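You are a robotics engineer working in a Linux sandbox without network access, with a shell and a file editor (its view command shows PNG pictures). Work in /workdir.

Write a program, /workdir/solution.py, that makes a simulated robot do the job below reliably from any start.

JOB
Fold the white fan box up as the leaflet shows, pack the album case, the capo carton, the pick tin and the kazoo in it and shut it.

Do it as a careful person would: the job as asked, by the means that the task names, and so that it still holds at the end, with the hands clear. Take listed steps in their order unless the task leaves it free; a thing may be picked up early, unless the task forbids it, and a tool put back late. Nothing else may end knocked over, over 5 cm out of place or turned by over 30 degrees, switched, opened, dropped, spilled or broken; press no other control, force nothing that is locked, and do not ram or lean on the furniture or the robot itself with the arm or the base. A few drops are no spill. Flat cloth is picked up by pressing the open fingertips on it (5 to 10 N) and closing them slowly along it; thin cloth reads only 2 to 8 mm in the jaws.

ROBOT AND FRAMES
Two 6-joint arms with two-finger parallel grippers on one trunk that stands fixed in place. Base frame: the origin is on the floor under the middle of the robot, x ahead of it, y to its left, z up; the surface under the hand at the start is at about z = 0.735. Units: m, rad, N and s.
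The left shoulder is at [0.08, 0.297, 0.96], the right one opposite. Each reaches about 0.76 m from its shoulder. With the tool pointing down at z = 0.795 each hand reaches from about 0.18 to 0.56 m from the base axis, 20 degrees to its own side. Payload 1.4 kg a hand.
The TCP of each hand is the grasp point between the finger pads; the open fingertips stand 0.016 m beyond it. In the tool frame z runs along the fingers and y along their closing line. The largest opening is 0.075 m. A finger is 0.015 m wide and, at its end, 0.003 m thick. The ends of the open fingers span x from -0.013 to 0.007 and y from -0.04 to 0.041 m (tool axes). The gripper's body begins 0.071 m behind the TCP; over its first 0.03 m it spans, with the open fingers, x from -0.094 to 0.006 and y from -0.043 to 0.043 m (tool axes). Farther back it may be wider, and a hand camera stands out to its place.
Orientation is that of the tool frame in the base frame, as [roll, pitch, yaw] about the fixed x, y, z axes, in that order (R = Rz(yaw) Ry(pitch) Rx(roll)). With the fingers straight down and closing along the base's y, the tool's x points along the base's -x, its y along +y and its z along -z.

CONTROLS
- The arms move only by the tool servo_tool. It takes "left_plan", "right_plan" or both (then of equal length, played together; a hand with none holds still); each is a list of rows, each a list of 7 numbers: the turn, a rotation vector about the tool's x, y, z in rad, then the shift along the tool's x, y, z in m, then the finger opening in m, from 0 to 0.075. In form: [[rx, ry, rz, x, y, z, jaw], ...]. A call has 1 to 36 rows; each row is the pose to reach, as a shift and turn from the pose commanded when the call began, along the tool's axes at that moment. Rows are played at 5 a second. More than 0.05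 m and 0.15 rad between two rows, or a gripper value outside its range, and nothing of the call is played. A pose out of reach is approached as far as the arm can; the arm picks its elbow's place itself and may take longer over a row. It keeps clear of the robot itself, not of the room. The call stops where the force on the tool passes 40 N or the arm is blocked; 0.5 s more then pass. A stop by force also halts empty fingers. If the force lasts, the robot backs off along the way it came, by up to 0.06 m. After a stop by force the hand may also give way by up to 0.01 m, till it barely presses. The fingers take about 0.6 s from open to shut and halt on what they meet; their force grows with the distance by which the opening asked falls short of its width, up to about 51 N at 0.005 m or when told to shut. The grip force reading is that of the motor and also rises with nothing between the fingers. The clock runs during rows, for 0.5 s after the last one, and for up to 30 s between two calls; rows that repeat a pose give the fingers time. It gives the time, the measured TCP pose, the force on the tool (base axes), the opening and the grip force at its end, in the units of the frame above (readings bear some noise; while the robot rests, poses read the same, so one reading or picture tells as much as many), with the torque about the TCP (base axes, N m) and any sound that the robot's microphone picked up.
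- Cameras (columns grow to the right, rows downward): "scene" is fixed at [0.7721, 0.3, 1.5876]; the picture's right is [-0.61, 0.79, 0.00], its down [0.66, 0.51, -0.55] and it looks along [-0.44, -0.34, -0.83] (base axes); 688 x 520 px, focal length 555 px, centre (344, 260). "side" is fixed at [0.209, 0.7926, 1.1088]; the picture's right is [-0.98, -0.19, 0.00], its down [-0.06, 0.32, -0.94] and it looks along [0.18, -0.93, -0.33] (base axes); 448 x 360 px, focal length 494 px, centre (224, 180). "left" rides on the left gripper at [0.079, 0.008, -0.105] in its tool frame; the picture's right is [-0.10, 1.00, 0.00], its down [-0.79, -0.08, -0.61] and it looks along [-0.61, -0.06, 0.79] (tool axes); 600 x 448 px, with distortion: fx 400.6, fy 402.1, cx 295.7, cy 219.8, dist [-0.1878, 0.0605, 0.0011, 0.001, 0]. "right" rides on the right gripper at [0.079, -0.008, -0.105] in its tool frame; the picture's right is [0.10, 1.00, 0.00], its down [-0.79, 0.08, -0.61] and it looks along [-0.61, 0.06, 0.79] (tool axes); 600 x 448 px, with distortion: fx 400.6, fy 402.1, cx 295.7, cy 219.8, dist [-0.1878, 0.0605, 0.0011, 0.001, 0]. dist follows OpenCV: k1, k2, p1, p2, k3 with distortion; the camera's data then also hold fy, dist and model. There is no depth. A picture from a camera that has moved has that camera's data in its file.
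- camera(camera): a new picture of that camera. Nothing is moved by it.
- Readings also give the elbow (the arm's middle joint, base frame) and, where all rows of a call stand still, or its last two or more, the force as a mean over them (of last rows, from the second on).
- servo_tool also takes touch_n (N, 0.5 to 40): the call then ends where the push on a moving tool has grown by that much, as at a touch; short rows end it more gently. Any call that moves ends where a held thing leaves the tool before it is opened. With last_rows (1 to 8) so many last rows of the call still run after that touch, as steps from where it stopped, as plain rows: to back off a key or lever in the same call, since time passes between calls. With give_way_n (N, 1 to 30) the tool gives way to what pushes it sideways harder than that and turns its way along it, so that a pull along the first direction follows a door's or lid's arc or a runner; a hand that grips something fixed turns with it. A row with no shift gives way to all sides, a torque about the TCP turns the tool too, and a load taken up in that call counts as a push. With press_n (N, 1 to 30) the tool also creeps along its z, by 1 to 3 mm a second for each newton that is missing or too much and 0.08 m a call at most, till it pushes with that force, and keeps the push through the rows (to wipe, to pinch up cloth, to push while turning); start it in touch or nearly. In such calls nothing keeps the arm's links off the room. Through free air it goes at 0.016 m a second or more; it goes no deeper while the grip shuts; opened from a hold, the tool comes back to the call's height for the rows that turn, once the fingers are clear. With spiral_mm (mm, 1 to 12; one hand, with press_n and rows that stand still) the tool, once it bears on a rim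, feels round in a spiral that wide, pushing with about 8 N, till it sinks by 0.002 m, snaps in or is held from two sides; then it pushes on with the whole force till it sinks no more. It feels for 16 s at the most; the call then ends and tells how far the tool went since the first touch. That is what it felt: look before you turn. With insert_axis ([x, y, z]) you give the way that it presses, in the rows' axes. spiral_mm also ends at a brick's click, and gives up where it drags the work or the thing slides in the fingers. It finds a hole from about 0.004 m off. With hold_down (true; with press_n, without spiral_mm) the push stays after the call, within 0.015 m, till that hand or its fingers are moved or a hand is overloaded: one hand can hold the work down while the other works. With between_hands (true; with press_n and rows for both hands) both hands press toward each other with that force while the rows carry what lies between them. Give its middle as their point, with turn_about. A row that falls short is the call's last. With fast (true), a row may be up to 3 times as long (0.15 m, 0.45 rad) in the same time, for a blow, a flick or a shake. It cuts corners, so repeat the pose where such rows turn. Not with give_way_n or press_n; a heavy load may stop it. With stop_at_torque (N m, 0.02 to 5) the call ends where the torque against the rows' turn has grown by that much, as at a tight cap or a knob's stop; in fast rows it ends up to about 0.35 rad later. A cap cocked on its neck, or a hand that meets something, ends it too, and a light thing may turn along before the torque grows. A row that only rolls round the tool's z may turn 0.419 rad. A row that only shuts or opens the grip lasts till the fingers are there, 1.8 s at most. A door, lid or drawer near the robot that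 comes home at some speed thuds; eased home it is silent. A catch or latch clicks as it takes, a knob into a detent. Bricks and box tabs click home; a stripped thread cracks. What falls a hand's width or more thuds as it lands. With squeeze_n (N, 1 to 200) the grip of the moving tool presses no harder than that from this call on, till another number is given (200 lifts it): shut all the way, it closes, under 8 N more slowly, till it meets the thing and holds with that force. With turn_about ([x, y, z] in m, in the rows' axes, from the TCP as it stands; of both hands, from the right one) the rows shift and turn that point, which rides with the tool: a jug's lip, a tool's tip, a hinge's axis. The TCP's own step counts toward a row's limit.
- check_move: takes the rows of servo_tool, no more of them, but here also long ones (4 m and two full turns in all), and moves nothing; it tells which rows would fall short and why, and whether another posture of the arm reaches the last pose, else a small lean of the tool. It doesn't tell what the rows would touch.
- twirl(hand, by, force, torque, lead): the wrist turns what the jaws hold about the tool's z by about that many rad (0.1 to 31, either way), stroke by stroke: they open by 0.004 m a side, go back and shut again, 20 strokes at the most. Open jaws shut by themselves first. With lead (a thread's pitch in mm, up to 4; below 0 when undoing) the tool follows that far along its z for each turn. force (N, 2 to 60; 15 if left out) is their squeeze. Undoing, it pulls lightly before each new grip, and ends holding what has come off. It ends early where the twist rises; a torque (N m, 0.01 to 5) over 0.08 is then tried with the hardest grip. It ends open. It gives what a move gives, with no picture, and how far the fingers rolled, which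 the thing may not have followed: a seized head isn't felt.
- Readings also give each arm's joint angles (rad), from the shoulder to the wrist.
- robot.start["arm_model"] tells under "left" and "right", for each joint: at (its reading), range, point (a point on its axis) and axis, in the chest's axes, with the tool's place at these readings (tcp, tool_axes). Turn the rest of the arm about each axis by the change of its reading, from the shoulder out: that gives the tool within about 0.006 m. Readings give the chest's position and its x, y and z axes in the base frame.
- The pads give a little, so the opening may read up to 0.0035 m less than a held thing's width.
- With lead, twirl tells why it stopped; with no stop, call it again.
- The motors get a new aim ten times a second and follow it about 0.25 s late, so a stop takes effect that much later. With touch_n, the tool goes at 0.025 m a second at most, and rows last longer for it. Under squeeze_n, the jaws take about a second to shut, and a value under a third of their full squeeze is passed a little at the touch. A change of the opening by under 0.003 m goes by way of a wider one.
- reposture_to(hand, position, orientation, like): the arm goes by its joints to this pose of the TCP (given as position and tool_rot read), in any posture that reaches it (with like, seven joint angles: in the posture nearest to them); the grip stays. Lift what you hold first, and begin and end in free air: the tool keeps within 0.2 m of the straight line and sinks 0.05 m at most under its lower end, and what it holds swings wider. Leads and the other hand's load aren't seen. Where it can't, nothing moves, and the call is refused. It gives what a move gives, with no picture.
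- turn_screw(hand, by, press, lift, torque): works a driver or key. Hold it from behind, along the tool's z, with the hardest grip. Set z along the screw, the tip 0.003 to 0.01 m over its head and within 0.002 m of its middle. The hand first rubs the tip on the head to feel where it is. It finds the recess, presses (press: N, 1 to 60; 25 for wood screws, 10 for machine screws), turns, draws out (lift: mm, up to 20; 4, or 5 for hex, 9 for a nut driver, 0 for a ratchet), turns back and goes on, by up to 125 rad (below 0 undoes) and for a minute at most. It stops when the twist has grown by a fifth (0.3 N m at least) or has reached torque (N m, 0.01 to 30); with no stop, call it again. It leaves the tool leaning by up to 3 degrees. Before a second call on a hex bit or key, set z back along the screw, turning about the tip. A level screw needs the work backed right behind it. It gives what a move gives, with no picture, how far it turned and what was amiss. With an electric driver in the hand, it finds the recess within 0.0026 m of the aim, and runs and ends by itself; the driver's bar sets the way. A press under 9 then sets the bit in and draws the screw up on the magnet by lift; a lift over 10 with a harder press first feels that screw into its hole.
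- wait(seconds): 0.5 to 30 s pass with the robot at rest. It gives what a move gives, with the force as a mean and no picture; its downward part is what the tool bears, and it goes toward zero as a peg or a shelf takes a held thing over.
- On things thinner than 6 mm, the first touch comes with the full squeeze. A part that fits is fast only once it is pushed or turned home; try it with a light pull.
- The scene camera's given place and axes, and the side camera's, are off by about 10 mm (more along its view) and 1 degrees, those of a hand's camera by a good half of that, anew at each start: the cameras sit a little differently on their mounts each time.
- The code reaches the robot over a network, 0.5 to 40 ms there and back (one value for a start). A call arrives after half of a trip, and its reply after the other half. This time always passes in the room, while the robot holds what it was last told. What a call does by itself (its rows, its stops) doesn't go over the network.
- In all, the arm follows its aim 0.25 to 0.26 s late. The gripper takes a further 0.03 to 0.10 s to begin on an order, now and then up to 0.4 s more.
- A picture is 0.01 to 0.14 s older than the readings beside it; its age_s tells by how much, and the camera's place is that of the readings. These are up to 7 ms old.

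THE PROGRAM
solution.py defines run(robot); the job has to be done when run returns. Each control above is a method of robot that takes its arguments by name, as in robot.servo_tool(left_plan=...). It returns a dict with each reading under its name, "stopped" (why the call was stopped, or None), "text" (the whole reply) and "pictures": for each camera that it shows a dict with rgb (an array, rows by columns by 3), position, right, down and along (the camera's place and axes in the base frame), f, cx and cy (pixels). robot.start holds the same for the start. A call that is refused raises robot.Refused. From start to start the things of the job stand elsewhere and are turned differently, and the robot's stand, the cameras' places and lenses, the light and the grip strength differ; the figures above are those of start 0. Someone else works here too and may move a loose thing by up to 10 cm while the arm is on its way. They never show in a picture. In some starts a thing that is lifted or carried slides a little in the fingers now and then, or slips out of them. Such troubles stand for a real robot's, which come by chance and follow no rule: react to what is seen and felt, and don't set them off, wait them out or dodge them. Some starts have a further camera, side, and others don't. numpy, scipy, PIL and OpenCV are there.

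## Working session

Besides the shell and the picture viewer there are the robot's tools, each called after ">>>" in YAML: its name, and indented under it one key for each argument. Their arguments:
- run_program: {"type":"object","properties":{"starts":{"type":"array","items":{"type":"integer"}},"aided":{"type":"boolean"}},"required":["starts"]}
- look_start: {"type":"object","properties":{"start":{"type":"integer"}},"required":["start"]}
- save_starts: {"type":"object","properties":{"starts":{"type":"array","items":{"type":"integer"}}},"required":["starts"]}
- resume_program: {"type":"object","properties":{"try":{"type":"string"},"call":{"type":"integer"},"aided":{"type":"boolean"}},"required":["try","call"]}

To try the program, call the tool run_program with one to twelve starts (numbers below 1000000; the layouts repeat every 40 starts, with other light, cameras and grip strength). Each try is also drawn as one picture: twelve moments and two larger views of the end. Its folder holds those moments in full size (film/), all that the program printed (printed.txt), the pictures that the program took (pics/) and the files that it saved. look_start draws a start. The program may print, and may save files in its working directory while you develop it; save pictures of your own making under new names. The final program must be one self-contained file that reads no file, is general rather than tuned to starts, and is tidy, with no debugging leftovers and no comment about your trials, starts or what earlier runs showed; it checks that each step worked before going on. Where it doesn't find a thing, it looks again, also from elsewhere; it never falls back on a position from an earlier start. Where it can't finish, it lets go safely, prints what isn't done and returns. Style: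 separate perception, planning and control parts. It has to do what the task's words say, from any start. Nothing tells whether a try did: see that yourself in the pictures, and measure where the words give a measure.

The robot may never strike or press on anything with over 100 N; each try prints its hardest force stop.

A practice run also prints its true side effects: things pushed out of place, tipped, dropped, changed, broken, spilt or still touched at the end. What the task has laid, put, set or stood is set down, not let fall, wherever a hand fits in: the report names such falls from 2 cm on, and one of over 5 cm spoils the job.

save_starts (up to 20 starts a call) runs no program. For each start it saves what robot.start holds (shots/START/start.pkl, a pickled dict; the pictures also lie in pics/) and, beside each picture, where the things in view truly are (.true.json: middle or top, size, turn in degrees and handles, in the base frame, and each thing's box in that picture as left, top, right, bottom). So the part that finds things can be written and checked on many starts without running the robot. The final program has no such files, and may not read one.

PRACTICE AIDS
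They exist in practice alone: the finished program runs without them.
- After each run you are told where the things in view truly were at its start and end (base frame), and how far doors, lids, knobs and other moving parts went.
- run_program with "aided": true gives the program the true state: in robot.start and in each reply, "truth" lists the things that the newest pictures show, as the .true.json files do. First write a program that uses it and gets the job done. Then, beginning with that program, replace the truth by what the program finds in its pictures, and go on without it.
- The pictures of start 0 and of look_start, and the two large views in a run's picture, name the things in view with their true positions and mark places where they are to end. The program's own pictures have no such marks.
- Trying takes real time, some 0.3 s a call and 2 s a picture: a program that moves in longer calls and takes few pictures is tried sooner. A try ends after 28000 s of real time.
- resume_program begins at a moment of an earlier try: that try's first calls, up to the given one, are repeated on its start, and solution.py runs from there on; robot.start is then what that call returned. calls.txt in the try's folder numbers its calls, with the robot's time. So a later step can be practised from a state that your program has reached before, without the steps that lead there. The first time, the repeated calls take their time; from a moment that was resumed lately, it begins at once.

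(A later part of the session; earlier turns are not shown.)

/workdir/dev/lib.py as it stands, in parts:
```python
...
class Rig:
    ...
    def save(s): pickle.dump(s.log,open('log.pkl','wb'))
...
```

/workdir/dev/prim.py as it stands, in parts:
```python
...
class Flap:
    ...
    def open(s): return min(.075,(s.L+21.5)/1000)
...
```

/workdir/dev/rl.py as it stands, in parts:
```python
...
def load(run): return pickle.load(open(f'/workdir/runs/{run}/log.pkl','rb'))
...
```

View /workdir/runs/111_start131/film.png

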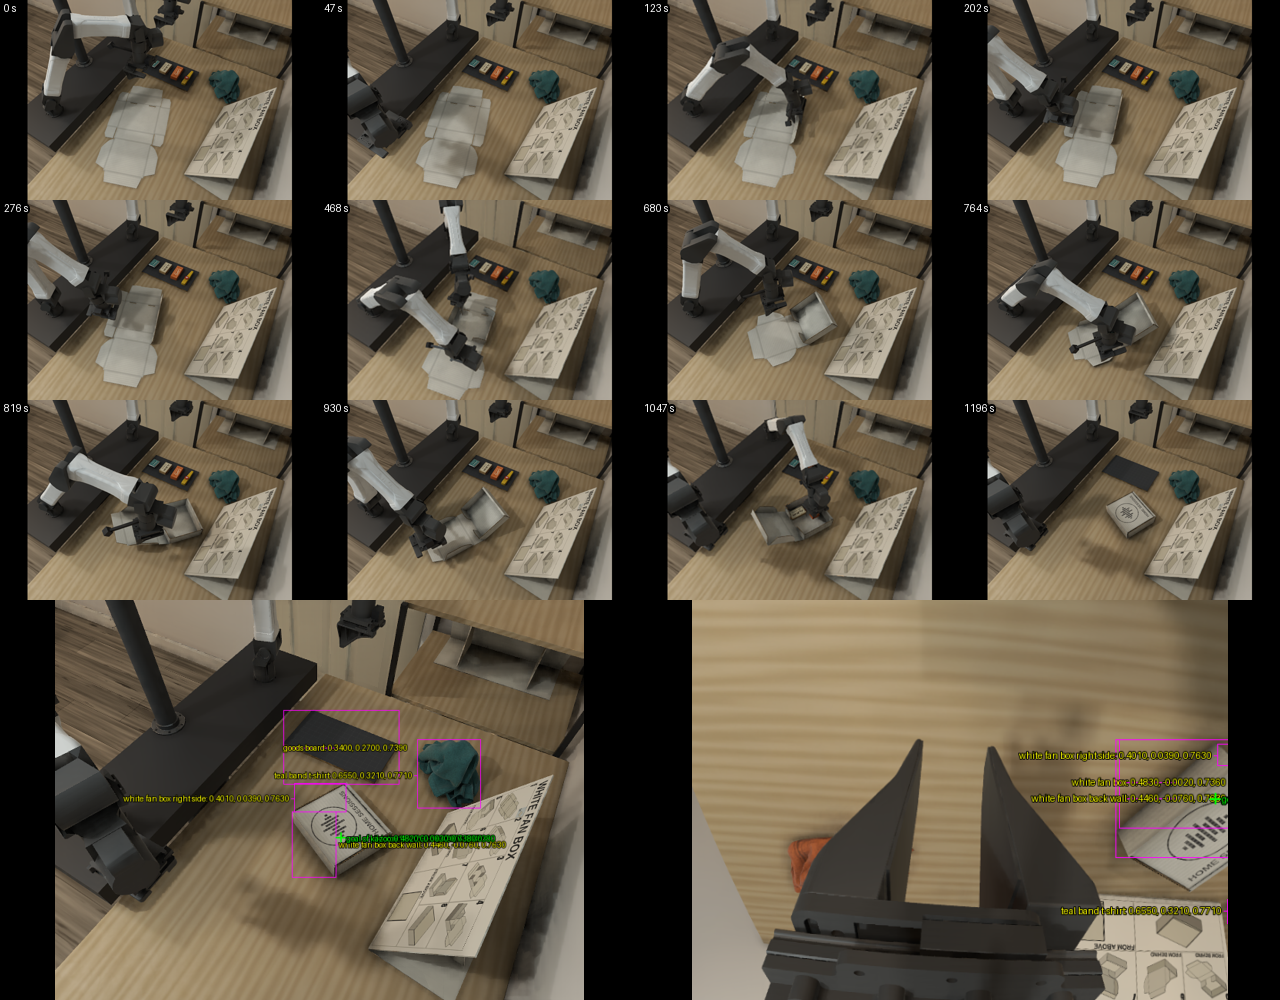

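```bash
cd /workdir && cat > dev/ends.py <<'EOF'
"""ends.py round out: close views of the box in the last scene and hand pictures"""
import sys,glob,json,re,numpy as np
from PIL import Image,ImageDraw
rd,out=sys.argv[1:3]; tiles=[]
for d in sorted(glob.glob(f'/workdir/runs/{rd}_start*'),key=lambda d:int(d.split('start')[1])):
    sc=sorted(glob.glob(d+'/pics/*_scene.png'))[-1]; hd=sorted(glob.glob(d+'/pics/*_right.png')+glob.glob(d+'/pics/*_left.png'))[-1]
    last=sorted(glob.glob(d+'/film/*.png'))[-1]
    im=Image.open(last).convert('RGB'); w,h=im.size
    t=Image.new('RGB',(520,220)); t.paste(im.crop((int(.22*w),int(.2*h),int(.78*w),int(.85*h))).resize((250,220),Image.LANCZOS),(0,0)); t.paste(Image.open(hd).convert('RGB').resize((270,220),Image.LANCZOS),(250,0))
    ImageDraw.Draw(t).text((3,3),d.split('start')[1],fill=(255,255,0)); tiles.append(t)
M=Image.new('RGB',(520*3,220*((len(tiles)+2)//3)))
for i,t in enumerate(tiles): M.paste(t,(520*(i%3),220*(i//3)))
M.save(out)
EOF
python dev/ends.py 111 /tmp/ends111.png
```

```text
(no output)
```

View /tmp/ends111.png

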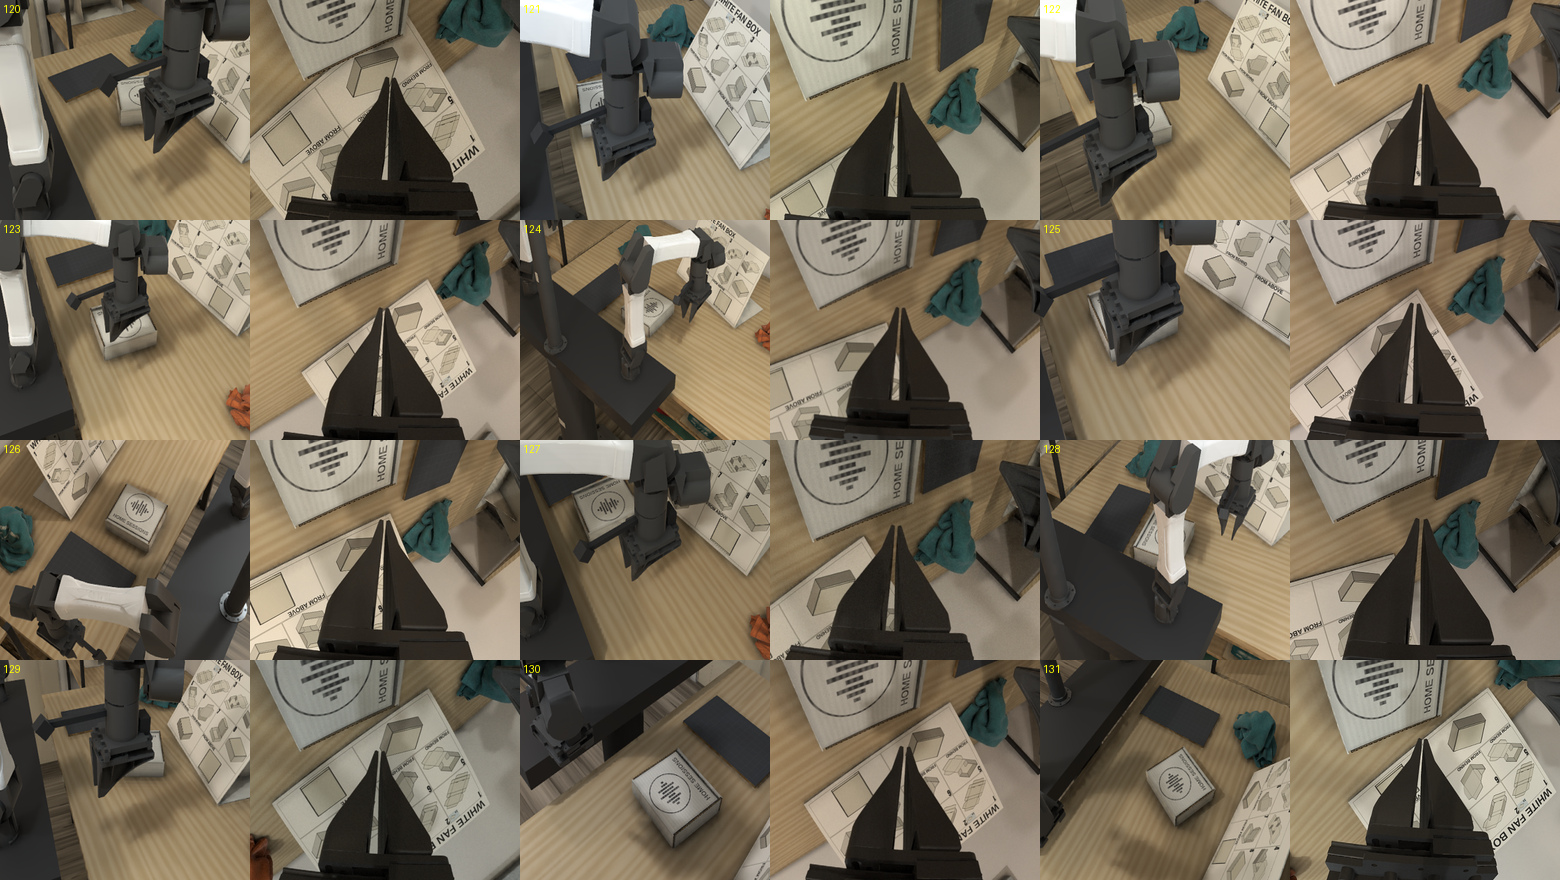

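```bash
cd /workdir && cat > dev/ends2.py <<'EOF'
"""ends2.py round out x,y ...: the box in the last scene picture"""
import sys,glob,json,numpy as np
from PIL import Image,ImageDraw
rd,out=sys.argv[1:3]; tiles=[]
for d,xy in zip(sorted(glob.glob(f'/workdir/runs/{rd}_start*'),key=lambda d:int(d.split('start')[1])),sys.argv[3:]):
    sc=sorted(glob.glob(d+'/pics/*_scene.png'))[-1]; c=json.load(open(sc[:-3]+'json'))
    p=np.array([*map(float,xy.split(',')),0.765])-c['position']; z=p@c['along']; u=c['cx']+c['f']*(p@c['right'])/z; v=c['cy']+c['f']*(p@c['down'])/z; r=c['f']*0.16/z
    t=Image.open(sc).convert('RGB').crop((int(u-r),int(v-r),int(u+r),int(v+r))).resize((380,380),Image.LANCZOS)
    ImageDraw.Draw(t).text((3,3),d.split('start')[1],fill=(255,255,0)); tiles.append(t)
M=Image.new('RGB',(380*4,380*((len(tiles)+3)//4)))
for i,t in enumerate(tiles): M.paste(t,(380*(i%4),380*(i//4)))
M.save(out)
EOF
python dev/ends2.py 111 /tmp/ends111b.png .491,.008 .371,-.01 .481,-.042 .41,-.15 .403,-.093 .398,-.101 .394,-.135 .369,-.027 .358,-.131 .496,-.027 .415,-.133 .483,-.002
```

```text
(no output)
```

View /tmp/ends111b.png

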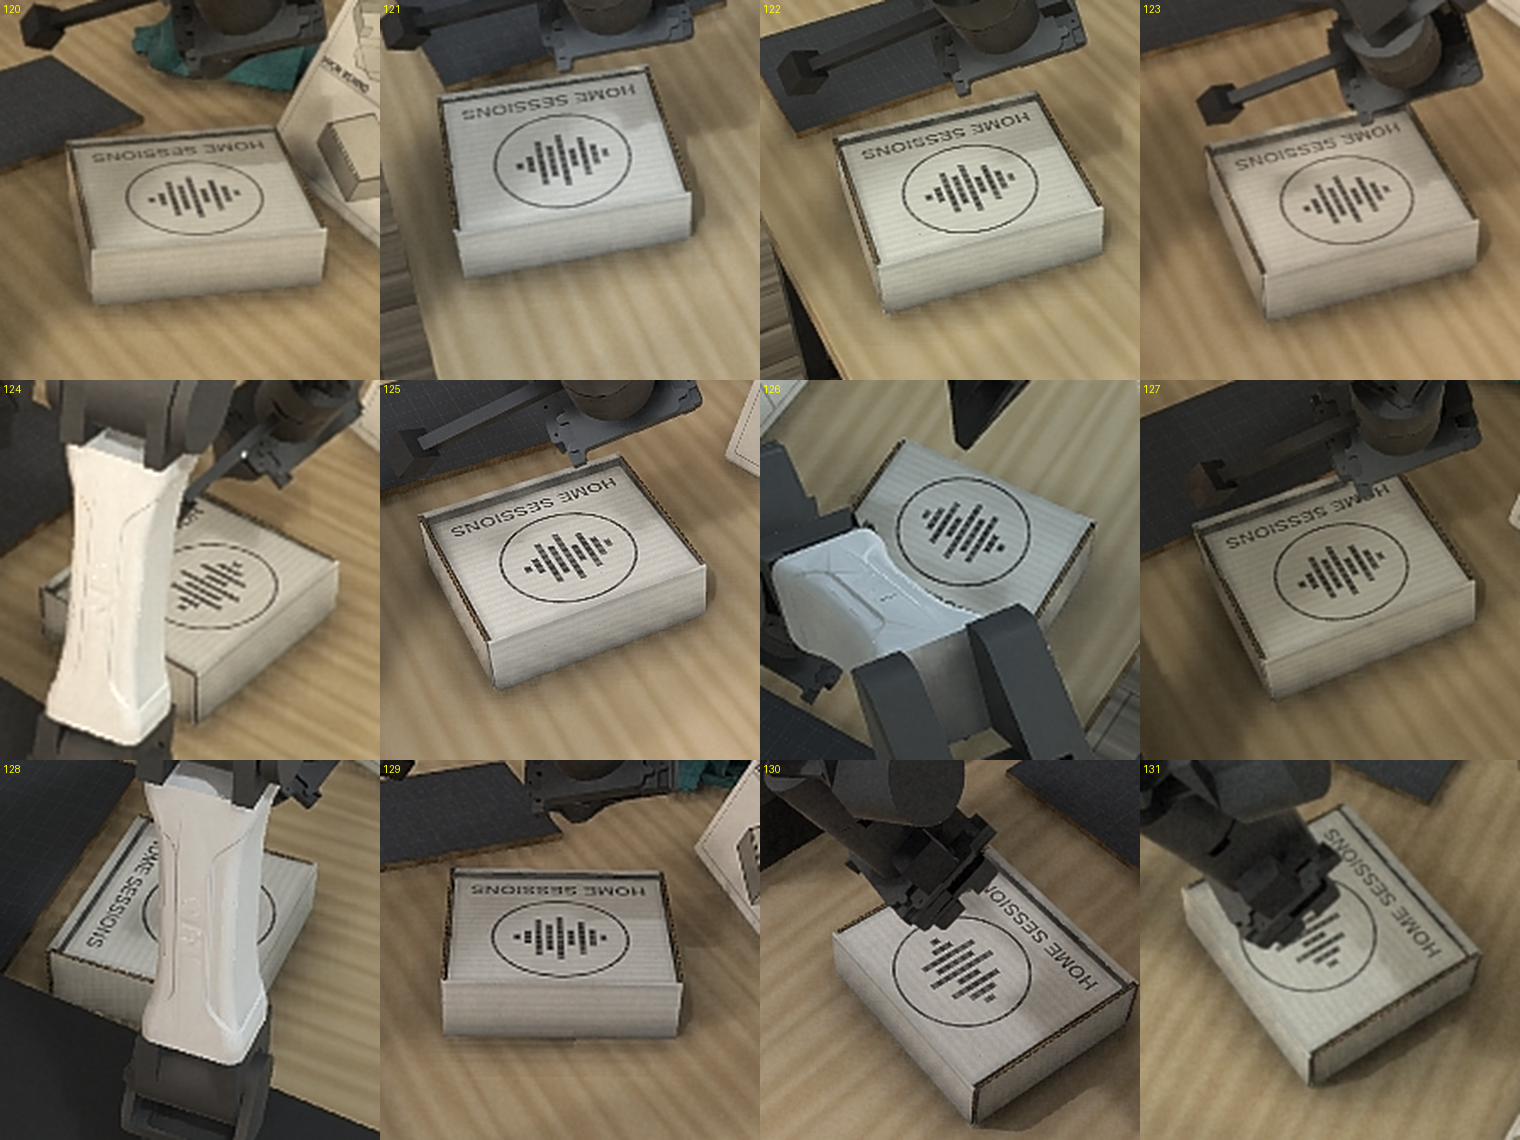

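>>> run_program:
  starts: [132,133,134,135,136,137,138,139,140,141,142,143]

```text
start 132: the program ran to its end; ended at 1096 s after 456 calls; force stops 2, the hardest at 40 N; side effects: none; picture: runs/112_start132/film.png
truly, at the start (base frame, m): white fan box middle [0.397, -0.303, 0.736], turned 154.0 degrees; album case middle [0.405, 0.09, 0.754], turned -93.0 degrees; white fan box inside top [0.397, -0.305, 0.738], turned 154.0 degrees; capo carton middle [0.481, 0.087, 0.755], turned -90.0 degrees; pick tin middle [0.327, 0.093, 0.753], turned -97.0 degrees; kazoo middle [0.551, 0.085, 0.756], turned -96.0 degrees; white fan box right side middle [0.291, -0.251, 0.736], turned to 0.0 degrees (shut 90.0, open 0.0); white fan box right front ear middle [0.339, -0.155, 0.736], turned to -0.0 degrees (shut 90.0, open 0.0); white fan box front wall middle [0.445, -0.206, 0.736], turned to -0.0 degrees (shut 90.0, open 0.0); white fan box wall top middle [0.458, -0.179, 0.736], turned to -0.0 degrees (shut 90.0, open 0.0); white fan box inner wall middle [0.471, -0.153, 0.736], turned to -0.0 degrees (shut 90.0, open 0.0); white fan box right back ear middle [0.244, -0.348, 0.736], turned to 0.0 degrees (shut 90.0, open 0.0); white fan box back wall middle [0.35, -0.401, 0.736], turned to -0.0 degrees (shut 90.0, open 0.0); white fan box left side middle [0.504, -0.355, 0.736], turned to -0.0 degrees (shut 90.0, open 0.0); white fan box left front ear middle [0.551, -0.259, 0.736], turned to -0.0 degrees (shut 90.0, open 0.0); white fan box left back ear middle [0.456, -0.452, 0.736], turned to 0.0 degrees (shut 90.0, open 0.0)
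truly, at the end (base frame, m): white fan box middle [0.361, -0.189, 0.736], turned 180.0 degrees; album case middle [0.314, -0.224, 0.748], turned -88.0 degrees; white fan box inside top [0.361, -0.19, 0.738], turned 180.0 degrees; capo carton middle [0.334, -0.161, 0.749], turned -1.0 degrees; pick tin middle [0.369, -0.232, 0.747], turned -87.0 degrees; kazoo middle [0.423, -0.191, 0.75], turned -94.0 degrees; white fan box right back ear middle [0.298, -0.267, 0.763], turned to 89.5 degrees (shut 90.0, open 0.0); white fan box back wall middle [0.361, -0.271, 0.763], turned to 87.6 degrees (shut 90.0, open 0.0); white fan box lid middle [0.361, -0.196, 0.789], turned to 92.5 degrees (shut 90.0, open 0.0); white fan box right lid wing middle [0.274, -0.192, 0.769], turned to 91.5 degrees (shut 90.0, open 0.0); white fan box left back ear middle [0.423, -0.267, 0.763], turned to 89.5 degrees (shut 90.0, open 0.0); white fan box right side middle [0.269, -0.189, 0.763], turned to 89.5 degrees (shut 90.0, open 0.0); white fan box left lid wing middle [0.446, -0.193, 0.769], turned to 94.0 degrees (shut 90.0, open 0.0); white fan box left side middle [0.453, -0.189, 0.763], turned to 89.5 degrees (shut 90.0, open 0.0); white fan box wall top middle [0.361, -0.11, 0.79], turned to 81.4 degrees (shut 90.0, open 0.0); white fan box right front ear middle [0.299, -0.11, 0.763], turned to 89.6 degrees (shut 90.0, open 0.0)
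truly, parts that move: white fan box right side turns from 90 (shut) to 0 (open) degrees: 0 at the start, 0 to 129.8 on the way, 89.5 at the end; white fan box right front ear turns from 90 (shut) to 0 (open) degrees: -0 at the start, -1.4 to 139.2 on the way, 89.6 at the end; white fan box front wall turns from 90 (shut) to 0 (open) degrees: -0 at the start, -0.5 to 90.5 on the way, 89.5 at the end; white fan box wall top turns from 90 (shut) to 0 (open) degrees: -0 at the start, -0.2 to 106.5 on the way, 81.4 at the end; white fan box inner wall turns from 90 (shut) to 0 (open) degrees: -0 at the start, -0.1 to 109 on the way, 97.8 at the end; white fan box right back ear turns from 90 (shut) to 0 (open) degrees: 0 at the start, -0.4 to 147.9 on the way, 89.5 at the end; white fan box back wall turns from 90 (shut) to 0 (open) degrees: -0 at the start, -0.2 to 90.5 on the way, 87.6 at the end; white fan box left side turns from 90 (shut) to 0 (open) degrees: -0 at the start, -0 to 130.8 on the way, 89.5 at the end
The box is folded, packed and shut.

start 133: the program ran to its end; ended at 1146 s after 466 calls; force stops 2, the hardest at 40 N; side effects: none; picture: runs/112_start133/film.png
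truly, at the start (base frame, m): white fan box middle [0.327, -0.197, 0.736], turned 156.0 degrees; album case middle [0.356, 0.125, 0.754], turned -93.0 degrees; white fan box inside top [0.327, -0.199, 0.738], turned 156.0 degrees; capo carton middle [0.432, 0.123, 0.755], turned -90.0 degrees; pick tin middle [0.278, 0.127, 0.753], turned -96.0 degrees; kazoo middle [0.502, 0.121, 0.756], turned -96.0 degrees; white fan box front wall middle [0.371, -0.098, 0.736], turned to -0.0 degrees (shut 90.0, open 0.0); white fan box right front ear middle [0.263, -0.051, 0.736], turned to -0.0 degrees (shut 90.0, open 0.0); white fan box wall top middle [0.383, -0.071, 0.736], turned to -0.0 degrees (shut 90.0, open 0.0); white fan box right side middle [0.219, -0.15, 0.736], turned to -0.0 degrees (shut 90.0, open 0.0); white fan box inner wall middle [0.395, -0.044, 0.736], turned to -0.0 degrees (shut 90.0, open 0.0); white fan box left front ear middle [0.479, -0.147, 0.736], turned to -0.0 degrees (shut 90.0, open 0.0); white fan box left side middle [0.435, -0.245, 0.736], turned to -0.0 degrees (shut 90.0, open 0.0); white fan box back wall middle [0.284, -0.296, 0.736], turned to -0.0 degrees (shut 90.0, open 0.0); white fan box left back ear middle [0.392, -0.343, 0.736], turned to 0.0 degrees (shut 90.0, open 0.0); goods board middle [0.39, 0.124, 0.739], turned -92.0 degrees
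truly, at the end (base frame, m): white fan box middle [0.355, -0.072, 0.736], turned -179.0 degrees; album case middle [0.314, -0.11, 0.748], turned -89.0 degrees; white fan box inside top [0.356, -0.074, 0.738], turned -179.0 degrees; capo carton middle [0.335, -0.04, 0.749], turned 0.0 degrees; pick tin middle [0.372, -0.108, 0.747], turned -89.0 degrees; kazoo middle [0.416, -0.08, 0.75], turned -88.0 degrees; white fan box right back ear middle [0.295, -0.152, 0.763], turned to 89.5 degrees (shut 90.0, open 0.0); white fan box back wall middle [0.357, -0.155, 0.763], turned to 87.6 degrees (shut 90.0, open 0.0); white fan box left back ear middle [0.419, -0.15, 0.763], turned to 89.5 degrees (shut 90.0, open 0.0); white fan box lid middle [0.356, -0.08, 0.789], turned to 92.9 degrees (shut 90.0, open 0.0); white fan box right lid wing middle [0.269, -0.078, 0.768], turned to 92.0 degrees (shut 90.0, open 0.0); goods board middle [0.39, 0.124, 0.739], turned -92.0 degrees; white fan box right side middle [0.264, -0.074, 0.763], turned to 89.5 degrees (shut 90.0, open 0.0); white fan box left lid wing middle [0.443, -0.075, 0.768], turned to 89.8 degrees (shut 90.0, open 0.0); white fan box left side middle [0.447, -0.071, 0.763], turned to 89.5 degrees (shut 90.0, open 0.0); white fan box wall top middle [0.354, 0.006, 0.79], turned to 81.3 degrees (shut 90.0, open 0.0)
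truly, parts that move: white fan box front wall turns from 90 (shut) to 0 (open) degrees: -0 at the start, -1.1 to 90.5 on the way, 89.5 at the end; white fan box right front ear turns from 90 (shut) to 0 (open) degrees: -0 at the start, -0 to 137.4 on the way, 89.6 at the end; white fan box wall top turns from 90 (shut) to 0 (open) degrees: -0 at the start, -0.2 to 106.7 on the way, 81.3 at the end; white fan box right side turns from 90 (shut) to 0 (open) degrees: -0 at the start, -0 to 128 on the way, 89.5 at the end; white fan box inner wall turns from 90 (shut) to 0 (open) degrees: -0 at the start, -0 to 98.7 on the way, 97.8 at the end; white fan box left front ear turns from 90 (shut) to 0 (open) degrees: -0 at the start, -0.3 to 144.7 on the way, 89.6 at the end; white fan box left side turns from 90 (shut) to 0 (open) degrees: -0 at the start, -0 to 131.1 on the way, 89.5 at the end; white fan box back wall turns from 90 (shut) to 0 (open) degrees: -0 at the start, -0.2 to 90.5 on the way, 87.6 at the end
The box is folded, packed and shut.

start 134: the program ran to its end; ended at 1025 s after 421 calls; force stops 0; side effects: none; picture: runs/112_start134/film.png
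truly, at the start (base frame, m): white fan box middle [0.475, -0.267, 0.736], turned 155.0 degrees; album case middle [0.405, 0.062, 0.754], turned -89.0 degrees; white fan box inside top [0.474, -0.269, 0.738], turned 155.0 degrees; capo carton middle [0.481, 0.065, 0.755], turned -86.0 degrees; pick tin middle [0.327, 0.059, 0.753], turned -92.0 degrees; kazoo middle [0.551, 0.068, 0.756], turned -92.0 degrees; white fan box right side middle [0.368, -0.217, 0.736], turned to 0.0 degrees (shut 90.0, open 0.0); white fan box right back ear middle [0.322, -0.314, 0.736], turned to 0.0 degrees (shut 90.0, open 0.0); white fan box back wall middle [0.428, -0.365, 0.736], turned to -0.0 degrees (shut 90.0, open 0.0); white fan box right front ear middle [0.414, -0.12, 0.736], turned to -0.0 degrees (shut 90.0, open 0.0); white fan box right lid wing middle [0.286, -0.415, 0.736], turned to 0.0 degrees (shut 90.0, open 0.0); white fan box front wall middle [0.521, -0.17, 0.736], turned to -0.0 degrees (shut 90.0, open 0.0); white fan box lid middle [0.384, -0.458, 0.736], turned to 0.0 degrees (shut 90.0, open 0.0); white fan box wall top middle [0.534, -0.143, 0.736], turned to -0.0 degrees (shut 90.0, open 0.0); white fan box left side middle [0.581, -0.318, 0.736], turned to 0.0 degrees (shut 90.0, open 0.0); white fan box left back ear middle [0.535, -0.415, 0.736], turned to 0.0 degrees (shut 90.0, open 0.0)
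truly, at the end (base frame, m): white fan box middle [0.385, -0.152, 0.736], turned -177.0 degrees; album case middle [0.342, -0.191, 0.748], turned -88.0 degrees; white fan box inside top [0.385, -0.154, 0.738], turned -177.0 degrees; capo carton middle [0.36, -0.124, 0.749], turned 3.0 degrees; pick tin middle [0.403, -0.189, 0.747], turned -85.0 degrees; kazoo middle [0.444, -0.166, 0.75], turned -87.0 degrees; white fan box right back ear middle [0.327, -0.234, 0.763], turned to 89.5 degrees (shut 90.0, open 0.0); white fan box back wall middle [0.389, -0.234, 0.763], turned to 89.0 degrees (shut 90.0, open 0.0); white fan box right lid wing middle [0.299, -0.16, 0.766], turned to 91.5 degrees (shut 90.0, open 0.0); white fan box right side middle [0.293, -0.157, 0.763], turned to 89.5 degrees (shut 90.0, open 0.0); white fan box lid middle [0.385, -0.158, 0.787], turned to 93.0 degrees (shut 90.0, open 0.0); white fan box left back ear middle [0.451, -0.227, 0.763], turned to 89.5 degrees (shut 90.0, open 0.0); white fan box left lid wing middle [0.471, -0.15, 0.766], turned to 92.9 degrees (shut 90.0, open 0.0); white fan box wall top middle [0.38, -0.073, 0.79], turned to 81.2 degrees (shut 90.0, open 0.0); white fan box right front ear middle [0.318, -0.077, 0.763], turned to 89.6 degrees (shut 90.0, open 0.0); white fan box left side middle [0.476, -0.147, 0.763], turned to 89.5 degrees (shut 90.0, open 0.0)
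truly, parts that move: white fan box right side turns from 90 (shut) to 0 (open) degrees: 0 at the start, 0 to 130 on the way, 89.5 at the end; white fan box right back ear turns from 90 (shut) to 0 (open) degrees: 0 at the start, -1.3 to 148.3 on the way, 89.5 at the end; white fan box back wall turns from 90 (shut) to 0 (open) degrees: -0 at the start, -0.3 to 90.5 on the way, 89 at the end; white fan box right front ear turns from 90 (shut) to 0 (open) degrees: -0 at the start, -0 to 142.5 on the way, 89.6 at the end; white fan box right lid wing turns from 90 (shut) to 0 (open) degrees: 0 at the start, 0 to 155.1 on the way, 91.5 at the end; white fan box front wall turns from 90 (shut) to 0 (open) degrees: -0 at the start, -0.5 to 90.5 on the way, 89.5 at the end; white fan box lid turns from 90 (shut) to 0 (open) degrees: 0 at the start, -1.1 to 93 on the way, 93 at the end; white fan box wall top turns from 90 (shut) to 0 (open) degrees: -0 at the start, -0.2 to 99.6 on the way, 81.2 at the end
The box is folded, packed and shut.

start 135: the program ran to its end; ended at 1014 s after 409 calls; force stops 0; side effects: none; picture: runs/112_start135/film.png
truly, at the start (base frame, m): white fan box middle [0.286, -0.248, 0.736], turned -178.0 degrees; album case middle [0.307, 0.141, 0.754], turned -90.0 degrees; white fan box inside top [0.286, -0.25, 0.738], turned -178.0 degrees; capo carton middle [0.383, 0.142, 0.755], turned -87.0 degrees; pick tin middle [0.229, 0.139, 0.753], turned -93.0 degrees; kazoo middle [0.453, 0.143, 0.756], turned -93.0 degrees; white fan box left side middle [0.404, -0.244, 0.736], turned to 0.0 degrees (shut 90.0, open 0.0); white fan box left front ear middle [0.4, -0.137, 0.736], turned to -0.0 degrees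 (shut 90.0, open 0.0); white fan box front wall middle [0.282, -0.14, 0.736], turned to -0.0 degrees (shut 90.0, open 0.0); white fan box wall top middle [0.281, -0.11, 0.736], turned to -0.0 degrees (shut 90.0, open 0.0); white fan box inner wall middle [0.28, -0.081, 0.736], turned to -0.0 degrees (shut 90.0, open 0.0); white fan box left back ear middle [0.408, -0.352, 0.736], turned to 0.0 degrees (shut 90.0, open 0.0); white fan box back wall middle [0.29, -0.356, 0.736], turned to -0.0 degrees (shut 90.0, open 0.0); white fan box right side middle [0.168, -0.252, 0.736], turned to 0.0 degrees (shut 90.0, open 0.0); white fan box right front ear middle [0.164, -0.145, 0.736], turned to -0.0 degrees (shut 90.0, open 0.0); white fan box right back ear middle [0.172, -0.36, 0.736], turned to 0.0 degrees (shut 90.0, open 0.0)
truly, at the end (base frame, m): white fan box middle [0.404, -0.122, 0.736], turned 180.0 degrees; album case middle [0.35, -0.155, 0.748], turned -92.0 degrees; white fan box inside top [0.404, -0.123, 0.738], turned 180.0 degrees; capo carton middle [0.375, -0.089, 0.749], turned 0.0 degrees; pick tin middle [0.418, -0.161, 0.747], turned -91.0 degrees; kazoo middle [0.464, -0.126, 0.75], turned -90.0 degrees; white fan box right back ear middle [0.341, -0.2, 0.763], turned to 89.5 degrees (shut 90.0, open 0.0); white fan box back wall middle [0.403, -0.204, 0.763], turned to 87.7 degrees (shut 90.0, open 0.0); white fan box right lid wing middle [0.318, -0.125, 0.768], turned to 92.2 degrees (shut 90.0, open 0.0); goods board middle [0.341, 0.141, 0.739], turned -89.0 degrees; white fan box left back ear middle [0.466, -0.2, 0.763], turned to 89.5 degrees (shut 90.0, open 0.0); white fan box right side middle [0.312, -0.121, 0.763], turned to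 89.6 degrees (shut 90.0, open 0.0); white fan box lid middle [0.404, -0.129, 0.789], turned to 92.9 degrees (shut 90.0, open 0.0); white fan box left lid wing middle [0.49, -0.126, 0.768], turned to 93.0 degrees (shut 90.0, open 0.0); white fan box left side middle [0.496, -0.122, 0.763], turned to 89.6 degrees (shut 90.0, open 0.0); white fan box wall top middle [0.404, -0.043, 0.79], turned to 83.8 degrees (shut 90.0, open 0.0)
truly, parts that move: white fan box left side turns from 90 (shut) to 0 (open) degrees: 0 at the start, 0 to 132.3 on the way, 89.6 at the end; white fan box left front ear turns from 90 (shut) to 0 (open) degrees: -0 at the start, -0.1 to 139.1 on the way, 89.6 at the end; white fan box front wall turns from 90 (shut) to 0 (open) degrees: -0 at the start, -1.1 to 90.5 on the way, 89.5 at the end; white fan box wall top turns from 90 (shut) to 0 (open) degrees: -0 at the start, -0.1 to 108 on the way, 83.8 at the end; white fan box inner wall turns from 90 (shut) to 0 (open) degrees: -0 at the start, -0 to 105.3 on the way, 95.4 at the end; white fan box left back ear turns from 90 (shut) to 0 (open) degrees: 0 at the start, 0 to 150.2 on the way, 89.5 at the end; white fan box back wall turns from 90 (shut) to 0 (open) degrees: -0 at the start, -0.3 to 90.5 on the way, 87.7 at the end; white fan box right side turns from 90 (shut) to 0 (open) degrees: 0 at the start, 0 to 131.4 on the way, 89.6 at the end
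The box is folded, packed and shut.

start 136: the program ran to its end; ended at 1089 s after 443 calls; force stops 1, the hardest at 40 N; side effects: none; picture: runs/112_start136/film.png
truly, at the start (base frame, m): white fan box middle [0.382, -0.21, 0.736], turned -179.0 degrees; album case middle [0.355, 0.106, 0.754], turned -92.0 degrees; white fan box inside top [0.382, -0.212, 0.738], turned -179.0 degrees; capo carton middle [0.431, 0.106, 0.755], turned -89.0 degrees; pick tin middle [0.277, 0.107, 0.753], turned -95.0 degrees; kazoo middle [0.501, 0.105, 0.756], turned -94.0 degrees; white fan box front wall middle [0.381, -0.102, 0.736], turned to -0.0 degrees (shut 90.0, open 0.0); white fan box wall top middle [0.38, -0.072, 0.736], turned to -0.0 degrees (shut 90.0, open 0.0); white fan box right side middle [0.264, -0.211, 0.736], turned to 0.0 degrees (shut 90.0, open 0.0); white fan box left side middle [0.5, -0.208, 0.736], turned to 0.0 degrees (shut 90.0, open 0.0); white fan box back wall middle [0.383, -0.318, 0.736], turned to -0.0 degrees (shut 90.0, open 0.0); white fan box right front ear middle [0.263, -0.104, 0.736], turned to -0.0 degrees (shut 90.0, open 0.0); white fan box inner wall middle [0.38, -0.042, 0.736], turned to -0.0 degrees (shut 90.0, open 0.0); white fan box left front ear middle [0.499, -0.101, 0.736], turned to -0.0 degrees (shut 90.0, open 0.0); goods board middle [0.389, 0.106, 0.739], turned -90.0 degrees; white fan box right back ear middle [0.265, -0.319, 0.736], turned to 0.0 degrees (shut 90.0, open 0.0)
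truly, at the end (base frame, m): white fan box middle [0.407, -0.143, 0.736], turned 167.0 degrees; album case middle [0.355, -0.168, 0.748], turned -104.0 degrees; white fan box inside top [0.406, -0.145, 0.738], turned 167.0 degrees; capo carton middle [0.387, -0.106, 0.749], turned -13.0 degrees; pick tin middle [0.409, -0.19, 0.747], turned -103.0 degrees; kazoo middle [0.463, -0.165, 0.75], turned -104.0 degrees; white fan box right back ear middle [0.328, -0.205, 0.763], turned to 89.5 degrees (shut 90.0, open 0.0); white fan box back wall middle [0.388, -0.224, 0.763], turned to 87.7 degrees (shut 90.0, open 0.0); white fan box left back ear middle [0.449, -0.234, 0.763], turned to 89.5 degrees (shut 90.0, open 0.0); white fan box lid middle [0.405, -0.15, 0.788], turned to 93.2 degrees (shut 90.0, open 0.0); white fan box right lid wing middle [0.322, -0.127, 0.768], turned to 91.6 degrees (shut 90.0, open 0.0); white fan box right side middle [0.317, -0.122, 0.763], turned to 89.7 degrees (shut 90.0, open 0.0); white fan box left lid wing middle [0.489, -0.167, 0.768], turned to 93.3 degrees (shut 90.0, open 0.0); white fan box left side middle [0.496, -0.164, 0.763], turned to 89.7 degrees (shut 90.0, open 0.0); goods board middle [0.389, 0.106, 0.739], turned -90.0 degrees; white fan box wall top middle [0.425, -0.067, 0.79], turned to 83.5 degrees (shut 90.0, open 0.0)
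truly, parts that move: white fan box front wall turns from 90 (shut) to 0 (open) degrees: -0 at the start, -0.9 to 90.8 on the way, 89.5 at the end; white fan box wall top turns from 90 (shut) to 0 (open) degrees: -0 at the start, -0.2 to 108.4 on the way, 83.5 at the end; white fan box right side turns from 90 (shut) to 0 (open) degrees: 0 at the start, 0 to 127.9 on the way, 89.7 at the end; white fan box left side turns from 90 (shut) to 0 (open) degrees: 0 at the start, 0 to 132 on the way, 89.7 at the end; white fan box back wall turns from 90 (shut) to 0 (open) degrees: -0 at the start, -0.3 to 90.5 on the way, 87.7 at the end; white fan box right front ear turns from 90 (shut) to 0 (open) degrees: -0 at the start, -0 to 138.3 on the way, 89.6 at the end; white fan box inner wall turns from 90 (shut) to 0 (open) degrees: -0 at the start, -0.1 to 108 on the way, 95.6 at the end; white fan box left front ear turns from 90 (shut) to 0 (open) degrees: -0 at the start, -0.2 to 144.5 on the way, 89.6 at the end
The box is folded, packed and shut.

start 137: the program ran to its end; ended at 1102 s after 461 calls; force stops 1, the hardest at 40 N; side effects: none; picture: runs/112_start137/film.png
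truly, at the start (base frame, m): white fan box middle [0.53, -0.114, 0.736], turned 158.0 degrees; album case middle [0.456, 0.22, 0.754], turned -91.0 degrees; white fan box inside top [0.529, -0.116, 0.738], turned 158.0 degrees; capo carton middle [0.532, 0.22, 0.755], turned -88.0 degrees; pick tin middle [0.378, 0.22, 0.753], turned -95.0 degrees; kazoo middle [0.602, 0.22, 0.756], turned -94.0 degrees; white fan box right side middle [0.42, -0.069, 0.736], turned to 0.0 degrees (shut 90.0, open 0.0); white fan box right back ear middle [0.38, -0.169, 0.736], turned to 0.0 degrees (shut 90.0, open 0.0); white fan box right front ear middle [0.461, 0.03, 0.736], turned to -0.0 degrees (shut 90.0, open 0.0); goods board middle [0.49, 0.22, 0.739], turned -90.0 degrees; white fan box right lid wing middle [0.349, -0.272, 0.736], turned to 0.0 degrees (shut 90.0, open 0.0); white fan box back wall middle [0.488, -0.214, 0.736], turned to -0.0 degrees (shut 90.0, open 0.0); white fan box front wall middle [0.571, -0.014, 0.736], turned to -0.0 degrees (shut 90.0, open 0.0); white fan box lid middle [0.449, -0.31, 0.736], turned to 0.0 degrees (shut 90.0, open 0.0); white fan box wall top middle [0.582, 0.014, 0.736], turned to -0.0 degrees (shut 90.0, open 0.0); white fan box inner wall middle [0.593, 0.041, 0.736], turned to -0.0 degrees (shut 90.0, open 0.0)
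truly, at the end (base frame, m): white fan box middle [0.374, -0.016, 0.736], turned 170.0 degrees; album case middle [0.324, -0.044, 0.748], turned -99.0 degrees; white fan box inside top [0.373, -0.017, 0.738], turned 170.0 degrees; capo carton middle [0.357, 0.021, 0.749], turned -10.0 degrees; pick tin middle [0.379, -0.057, 0.747], turned -100.0 degrees; kazoo middle [0.429, -0.034, 0.75], turned -103.0 degrees; goods board middle [0.49, 0.22, 0.739], turned -90.0 degrees; white fan box right front ear middle [0.325, 0.072, 0.763], turned to 89.6 degrees (shut 90.0, open 0.0); white fan box back wall middle [0.36, -0.097, 0.763], turned to 87.6 degrees (shut 90.0, open 0.0); white fan box right back ear middle [0.299, -0.083, 0.763], turned to 89.5 degrees (shut 90.0, open 0.0); white fan box wall top middle [0.386, 0.062, 0.79], turned to 81.9 degrees (shut 90.0, open 0.0); white fan box front wall middle [0.387, 0.065, 0.763], turned to 89.5 degrees (shut 90.0, open 0.0); white fan box left back ear middle [0.422, -0.103, 0.763], turned to 89.5 degrees (shut 90.0, open 0.0); white fan box inner wall middle [0.386, 0.058, 0.764], turned to 97.3 degrees (shut 90.0, open 0.0); white fan box lid flap middle [0.385, 0.054, 0.768], turned to 87.4 degrees (shut 90.0, open 0.0); white fan box left front ear middle [0.448, 0.051, 0.763], turned to 89.6 degrees (shut 90.0, open 0.0)
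truly, parts that move: white fan box right side turns from 90 (shut) to 0 (open) degrees: 0 at the start, 0 to 129.9 on the way, 89.5 at the end; white fan box right back ear turns from 90 (shut) to 0 (open) degrees: 0 at the start, -1.1 to 147.9 on the way, 89.5 at the end; white fan box right front ear turns from 90 (shut) to 0 (open) degrees: -0 at the start, -0.3 to 139.7 on the way, 89.6 at the end; white fan box right lid wing turns from 90 (shut) to 0 (open) degrees: 0 at the start, 0 to 156.8 on the way, 92.3 at the end; white fan box back wall turns from 90 (shut) to 0 (open) degrees: -0 at the start, -0.2 to 90.5 on the way, 87.6 at the end; white fan box front wall turns from 90 (shut) to 0 (open) degrees: -0 at the start, -0.4 to 90.5 on the way, 89.5 at the end; white fan box lid turns from 90 (shut) to 0 (open) degrees: 0 at the start, -1.3 to 92.3 on the way, 92.3 at the end; white fan box wall top turns from 90 (shut) to 0 (open) degrees: -0 at the start, -0.2 to 107.3 on the way, 81.9 at the end
The box is folded, packed and shut.

start 138: the program ran to its end; ended at 1044 s after 431 calls; force stops 0; side effects: none; picture: runs/112_start138/film.png
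truly, at the start (base frame, m): white fan box middle [0.465, -0.143, 0.736], turned 151.0 degrees; album case middle [0.405, 0.27, 0.754], turned -89.0 degrees; white fan box inside top [0.464, -0.144, 0.738], turned 151.0 degrees; capo carton middle [0.48, 0.273, 0.755], turned -86.0 degrees; pick tin middle [0.327, 0.268, 0.753], turned -92.0 degrees; kazoo middle [0.55, 0.275, 0.756], turned -92.0 degrees; white fan box right side middle [0.362, -0.086, 0.736], turned to 0.0 degrees (shut 90.0, open 0.0); goods board middle [0.439, 0.271, 0.739], turned -88.0 degrees; white fan box right back ear middle [0.31, -0.18, 0.736], turned to 0.0 degrees (shut 90.0, open 0.0); white fan box right front ear middle [0.414, 0.008, 0.736], turned to -0.0 degrees (shut 90.0, open 0.0); white fan box back wall middle [0.413, -0.238, 0.736], turned to -0.0 degrees (shut 90.0, open 0.0); white fan box front wall middle [0.517, -0.048, 0.736], turned to -0.0 degrees (shut 90.0, open 0.0); white fan box wall top middle [0.532, -0.022, 0.736], turned to -0.0 degrees (shut 90.0, open 0.0); white fan box right lid wing middle [0.267, -0.279, 0.736], turned to 0.0 degrees (shut 90.0, open 0.0); white fan box inner wall middle [0.546, 0.004, 0.736], turned to -0.0 degrees (shut 90.0, open 0.0); white fan box lid middle [0.363, -0.328, 0.736], turned to 0.0 degrees (shut 90.0, open 0.0)
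truly, at the end (base frame, m): white fan box middle [0.424, -0.017, 0.736], turned 170.0 degrees; album case middle [0.372, -0.044, 0.748], turned -103.0 degrees; white fan box inside top [0.423, -0.018, 0.738], turned 170.0 degrees; capo carton middle [0.403, 0.023, 0.749], turned -10.0 degrees; pick tin middle [0.429, -0.053, 0.747], turned -100.0 degrees; kazoo middle [0.481, -0.031, 0.75], turned -101.0 degrees; goods board middle [0.438, 0.271, 0.739], turned -88.0 degrees; white fan box right front ear middle [0.376, 0.071, 0.763], turned to 89.6 degrees (shut 90.0, open 0.0); white fan box right back ear middle [0.349, -0.083, 0.763], turned to 89.5 degrees (shut 90.0, open 0.0); white fan box back wall middle [0.41, -0.098, 0.763], turned to 87.6 degrees (shut 90.0, open 0.0); white fan box wall top middle [0.437, 0.061, 0.79], turned to 84.5 degrees (shut 90.0, open 0.0); white fan box front wall middle [0.438, 0.064, 0.763], turned to 89.5 degrees (shut 90.0, open 0.0); white fan box left back ear middle [0.472, -0.105, 0.763], turned to 89.5 degrees (shut 90.0, open 0.0); white fan box inner wall middle [0.436, 0.057, 0.764], turned to 94.6 degrees (shut 90.0, open 0.0); white fan box lid flap middle [0.436, 0.053, 0.768], turned to 87.4 degrees (shut 90.0, open 0.0)
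truly, parts that move: white fan box right side turns from 90 (shut) to 0 (open) degrees: 0 at the start, 0 to 130.3 on the way, 89.6 at the end; white fan box right back ear turns from 90 (shut) to 0 (open) degrees: 0 at the start, -1.1 to 141.6 on the way, 89.5 at the end; white fan box right front ear turns from 90 (shut) to 0 (open) degrees: -0 at the start, -0.1 to 138.7 on the way, 89.6 at the end; white fan box back wall turns from 90 (shut) to 0 (open) degrees: -0 at the start, -0.5 to 90.5 on the way, 87.6 at the end; white fan box front wall turns from 90 (shut) to 0 (open) degrees: -0 at the start, -0.6 to 90.5 on the way, 89.5 at the end; white fan box wall top turns from 90 (shut) to 0 (open) degrees: -0 at the start, -0.1 to 107.1 on the way, 84.5 at the end; white fan box right lid wing turns from 90 (shut) to 0 (open) degrees: 0 at the start, 0 to 150.7 on the way, 88.4 at the end; white fan box inner wall turns from 90 (shut) to 0 (open) degrees: -0 at the start, -0 to 109.2 on the way, 94.6 at the end
The box is folded, packed and shut.

start 139: the program ran to its end; ended at 1189 s after 499 calls; force stops 0; side effects: none; picture: runs/112_start139/film.png
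truly, at the start (base frame, m): white fan box middle [0.471, -0.325, 0.736], turned 173.0 degrees; album case middle [0.509, 0.096, 0.754], turned -98.0 degrees; white fan box inside top [0.471, -0.327, 0.738], turned 173.0 degrees; capo carton middle [0.585, 0.087, 0.755], turned -95.0 degrees; pick tin middle [0.432, 0.106, 0.753], turned -102.0 degrees; kazoo middle [0.654, 0.078, 0.756], turned -101.0 degrees; white fan box right front ear middle [0.366, -0.205, 0.736], turned to -0.0 degrees (shut 90.0, open 0.0); white fan box right side middle [0.354, -0.311, 0.736], turned to -0.0 degrees (shut 90.0, open 0.0); white fan box front wall middle [0.483, -0.217, 0.736], turned to -0.0 degrees (shut 90.0, open 0.0); white fan box wall top middle [0.487, -0.188, 0.736], turned to -0.0 degrees (shut 90.0, open 0.0); white fan box inner wall middle [0.49, -0.158, 0.736], turned to 0.0 degrees (shut 90.0, open 0.0); white fan box right back ear middle [0.342, -0.418, 0.736], turned to 0.0 degrees (shut 90.0, open 0.0); white fan box left front ear middle [0.601, -0.231, 0.736], turned to -0.0 degrees (shut 90.0, open 0.0); white fan box back wall middle [0.459, -0.432, 0.736], turned to -0.0 degrees (shut 90.0, open 0.0); white fan box left side middle [0.588, -0.338, 0.736], turned to -0.0 degrees (shut 90.0, open 0.0); white fan box right lid wing middle [0.34, -0.526, 0.736], turned to 0.0 degrees (shut 90.0, open 0.0)
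truly, at the end (base frame, m): white fan box middle [0.381, -0.084, 0.736], turned -167.0 degrees; album case middle [0.343, -0.125, 0.748], turned -77.0 degrees; white fan box inside top [0.382, -0.086, 0.738], turned -167.0 degrees; capo carton middle [0.357, -0.058, 0.749], turned 13.0 degrees; pick tin middle [0.396, -0.12, 0.747], turned -73.0 degrees; kazoo middle [0.437, -0.087, 0.75], turned -80.0 degrees; white fan box right back ear middle [0.338, -0.175, 0.763], turned to 89.5 degrees (shut 90.0, open 0.0); white fan box back wall middle [0.399, -0.165, 0.763], turned to 87.6 degrees (shut 90.0, open 0.0); white fan box right lid wing middle [0.297, -0.107, 0.769], turned to 90.9 degrees (shut 90.0, open 0.0); white fan box right side middle [0.292, -0.104, 0.763], turned to 89.5 degrees (shut 90.0, open 0.0); white fan box lid middle [0.383, -0.091, 0.79], turned to 92.2 degrees (shut 90.0, open 0.0); white fan box left back ear middle [0.459, -0.147, 0.763], turned to 89.5 degrees (shut 90.0, open 0.0); white fan box left lid wing middle [0.466, -0.069, 0.769], turned to 91.8 degrees (shut 90.0, open 0.0); white fan box right front ear middle [0.303, -0.022, 0.763], turned to 89.6 degrees (shut 90.0, open 0.0); white fan box wall top middle [0.364, -0.008, 0.79], turned to 81.3 degrees (shut 90.0, open 0.0); white fan box left side middle [0.471, -0.064, 0.763], turned to 89.5 degrees (shut 90.0, open 0.0)
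truly, parts that move: white fan box right front ear turns from 90 (shut) to 0 (open) degrees: -0 at the start, -0 to 141.7 on the way, 89.6 at the end; white fan box right side turns from 90 (shut) to 0 (open) degrees: -0 at the start, -0.1 to 130.2 on the way, 89.5 at the end; white fan box front wall turns from 90 (shut) to 0 (open) degrees: -0 at the start, -1 to 90.5 on the way, 89.5 at the end; white fan box wall top turns from 90 (shut) to 0 (open) degrees: -0 at the start, -0.2 to 108.7 on the way, 81.3 at the end; white fan box inner wall turns from 90 (shut) to 0 (open) degrees: 0 at the start, 0 to 101.4 on the way, 97.8 at the end; white fan box right back ear turns from 90 (shut) to 0 (open) degrees: 0 at the start, 0 to 143.7 on the way, 89.5 at the end; white fan box left front ear turns from 90 (shut) to 0 (open) degrees: -0 at the start, -0 to 136.7 on the way, 89.6 at the end; white fan box back wall turns from 90 (shut) to 0 (open) degrees: -0 at the start, -0.6 to 90.5 on the way, 87.6 at the end
The box is folded, packed and shut.

start 140: the program ran to its end; ended at 1026 s after 428 calls; force stops 1, the hardest at 40 N; side effects: none; picture: runs/112_start140/film.png
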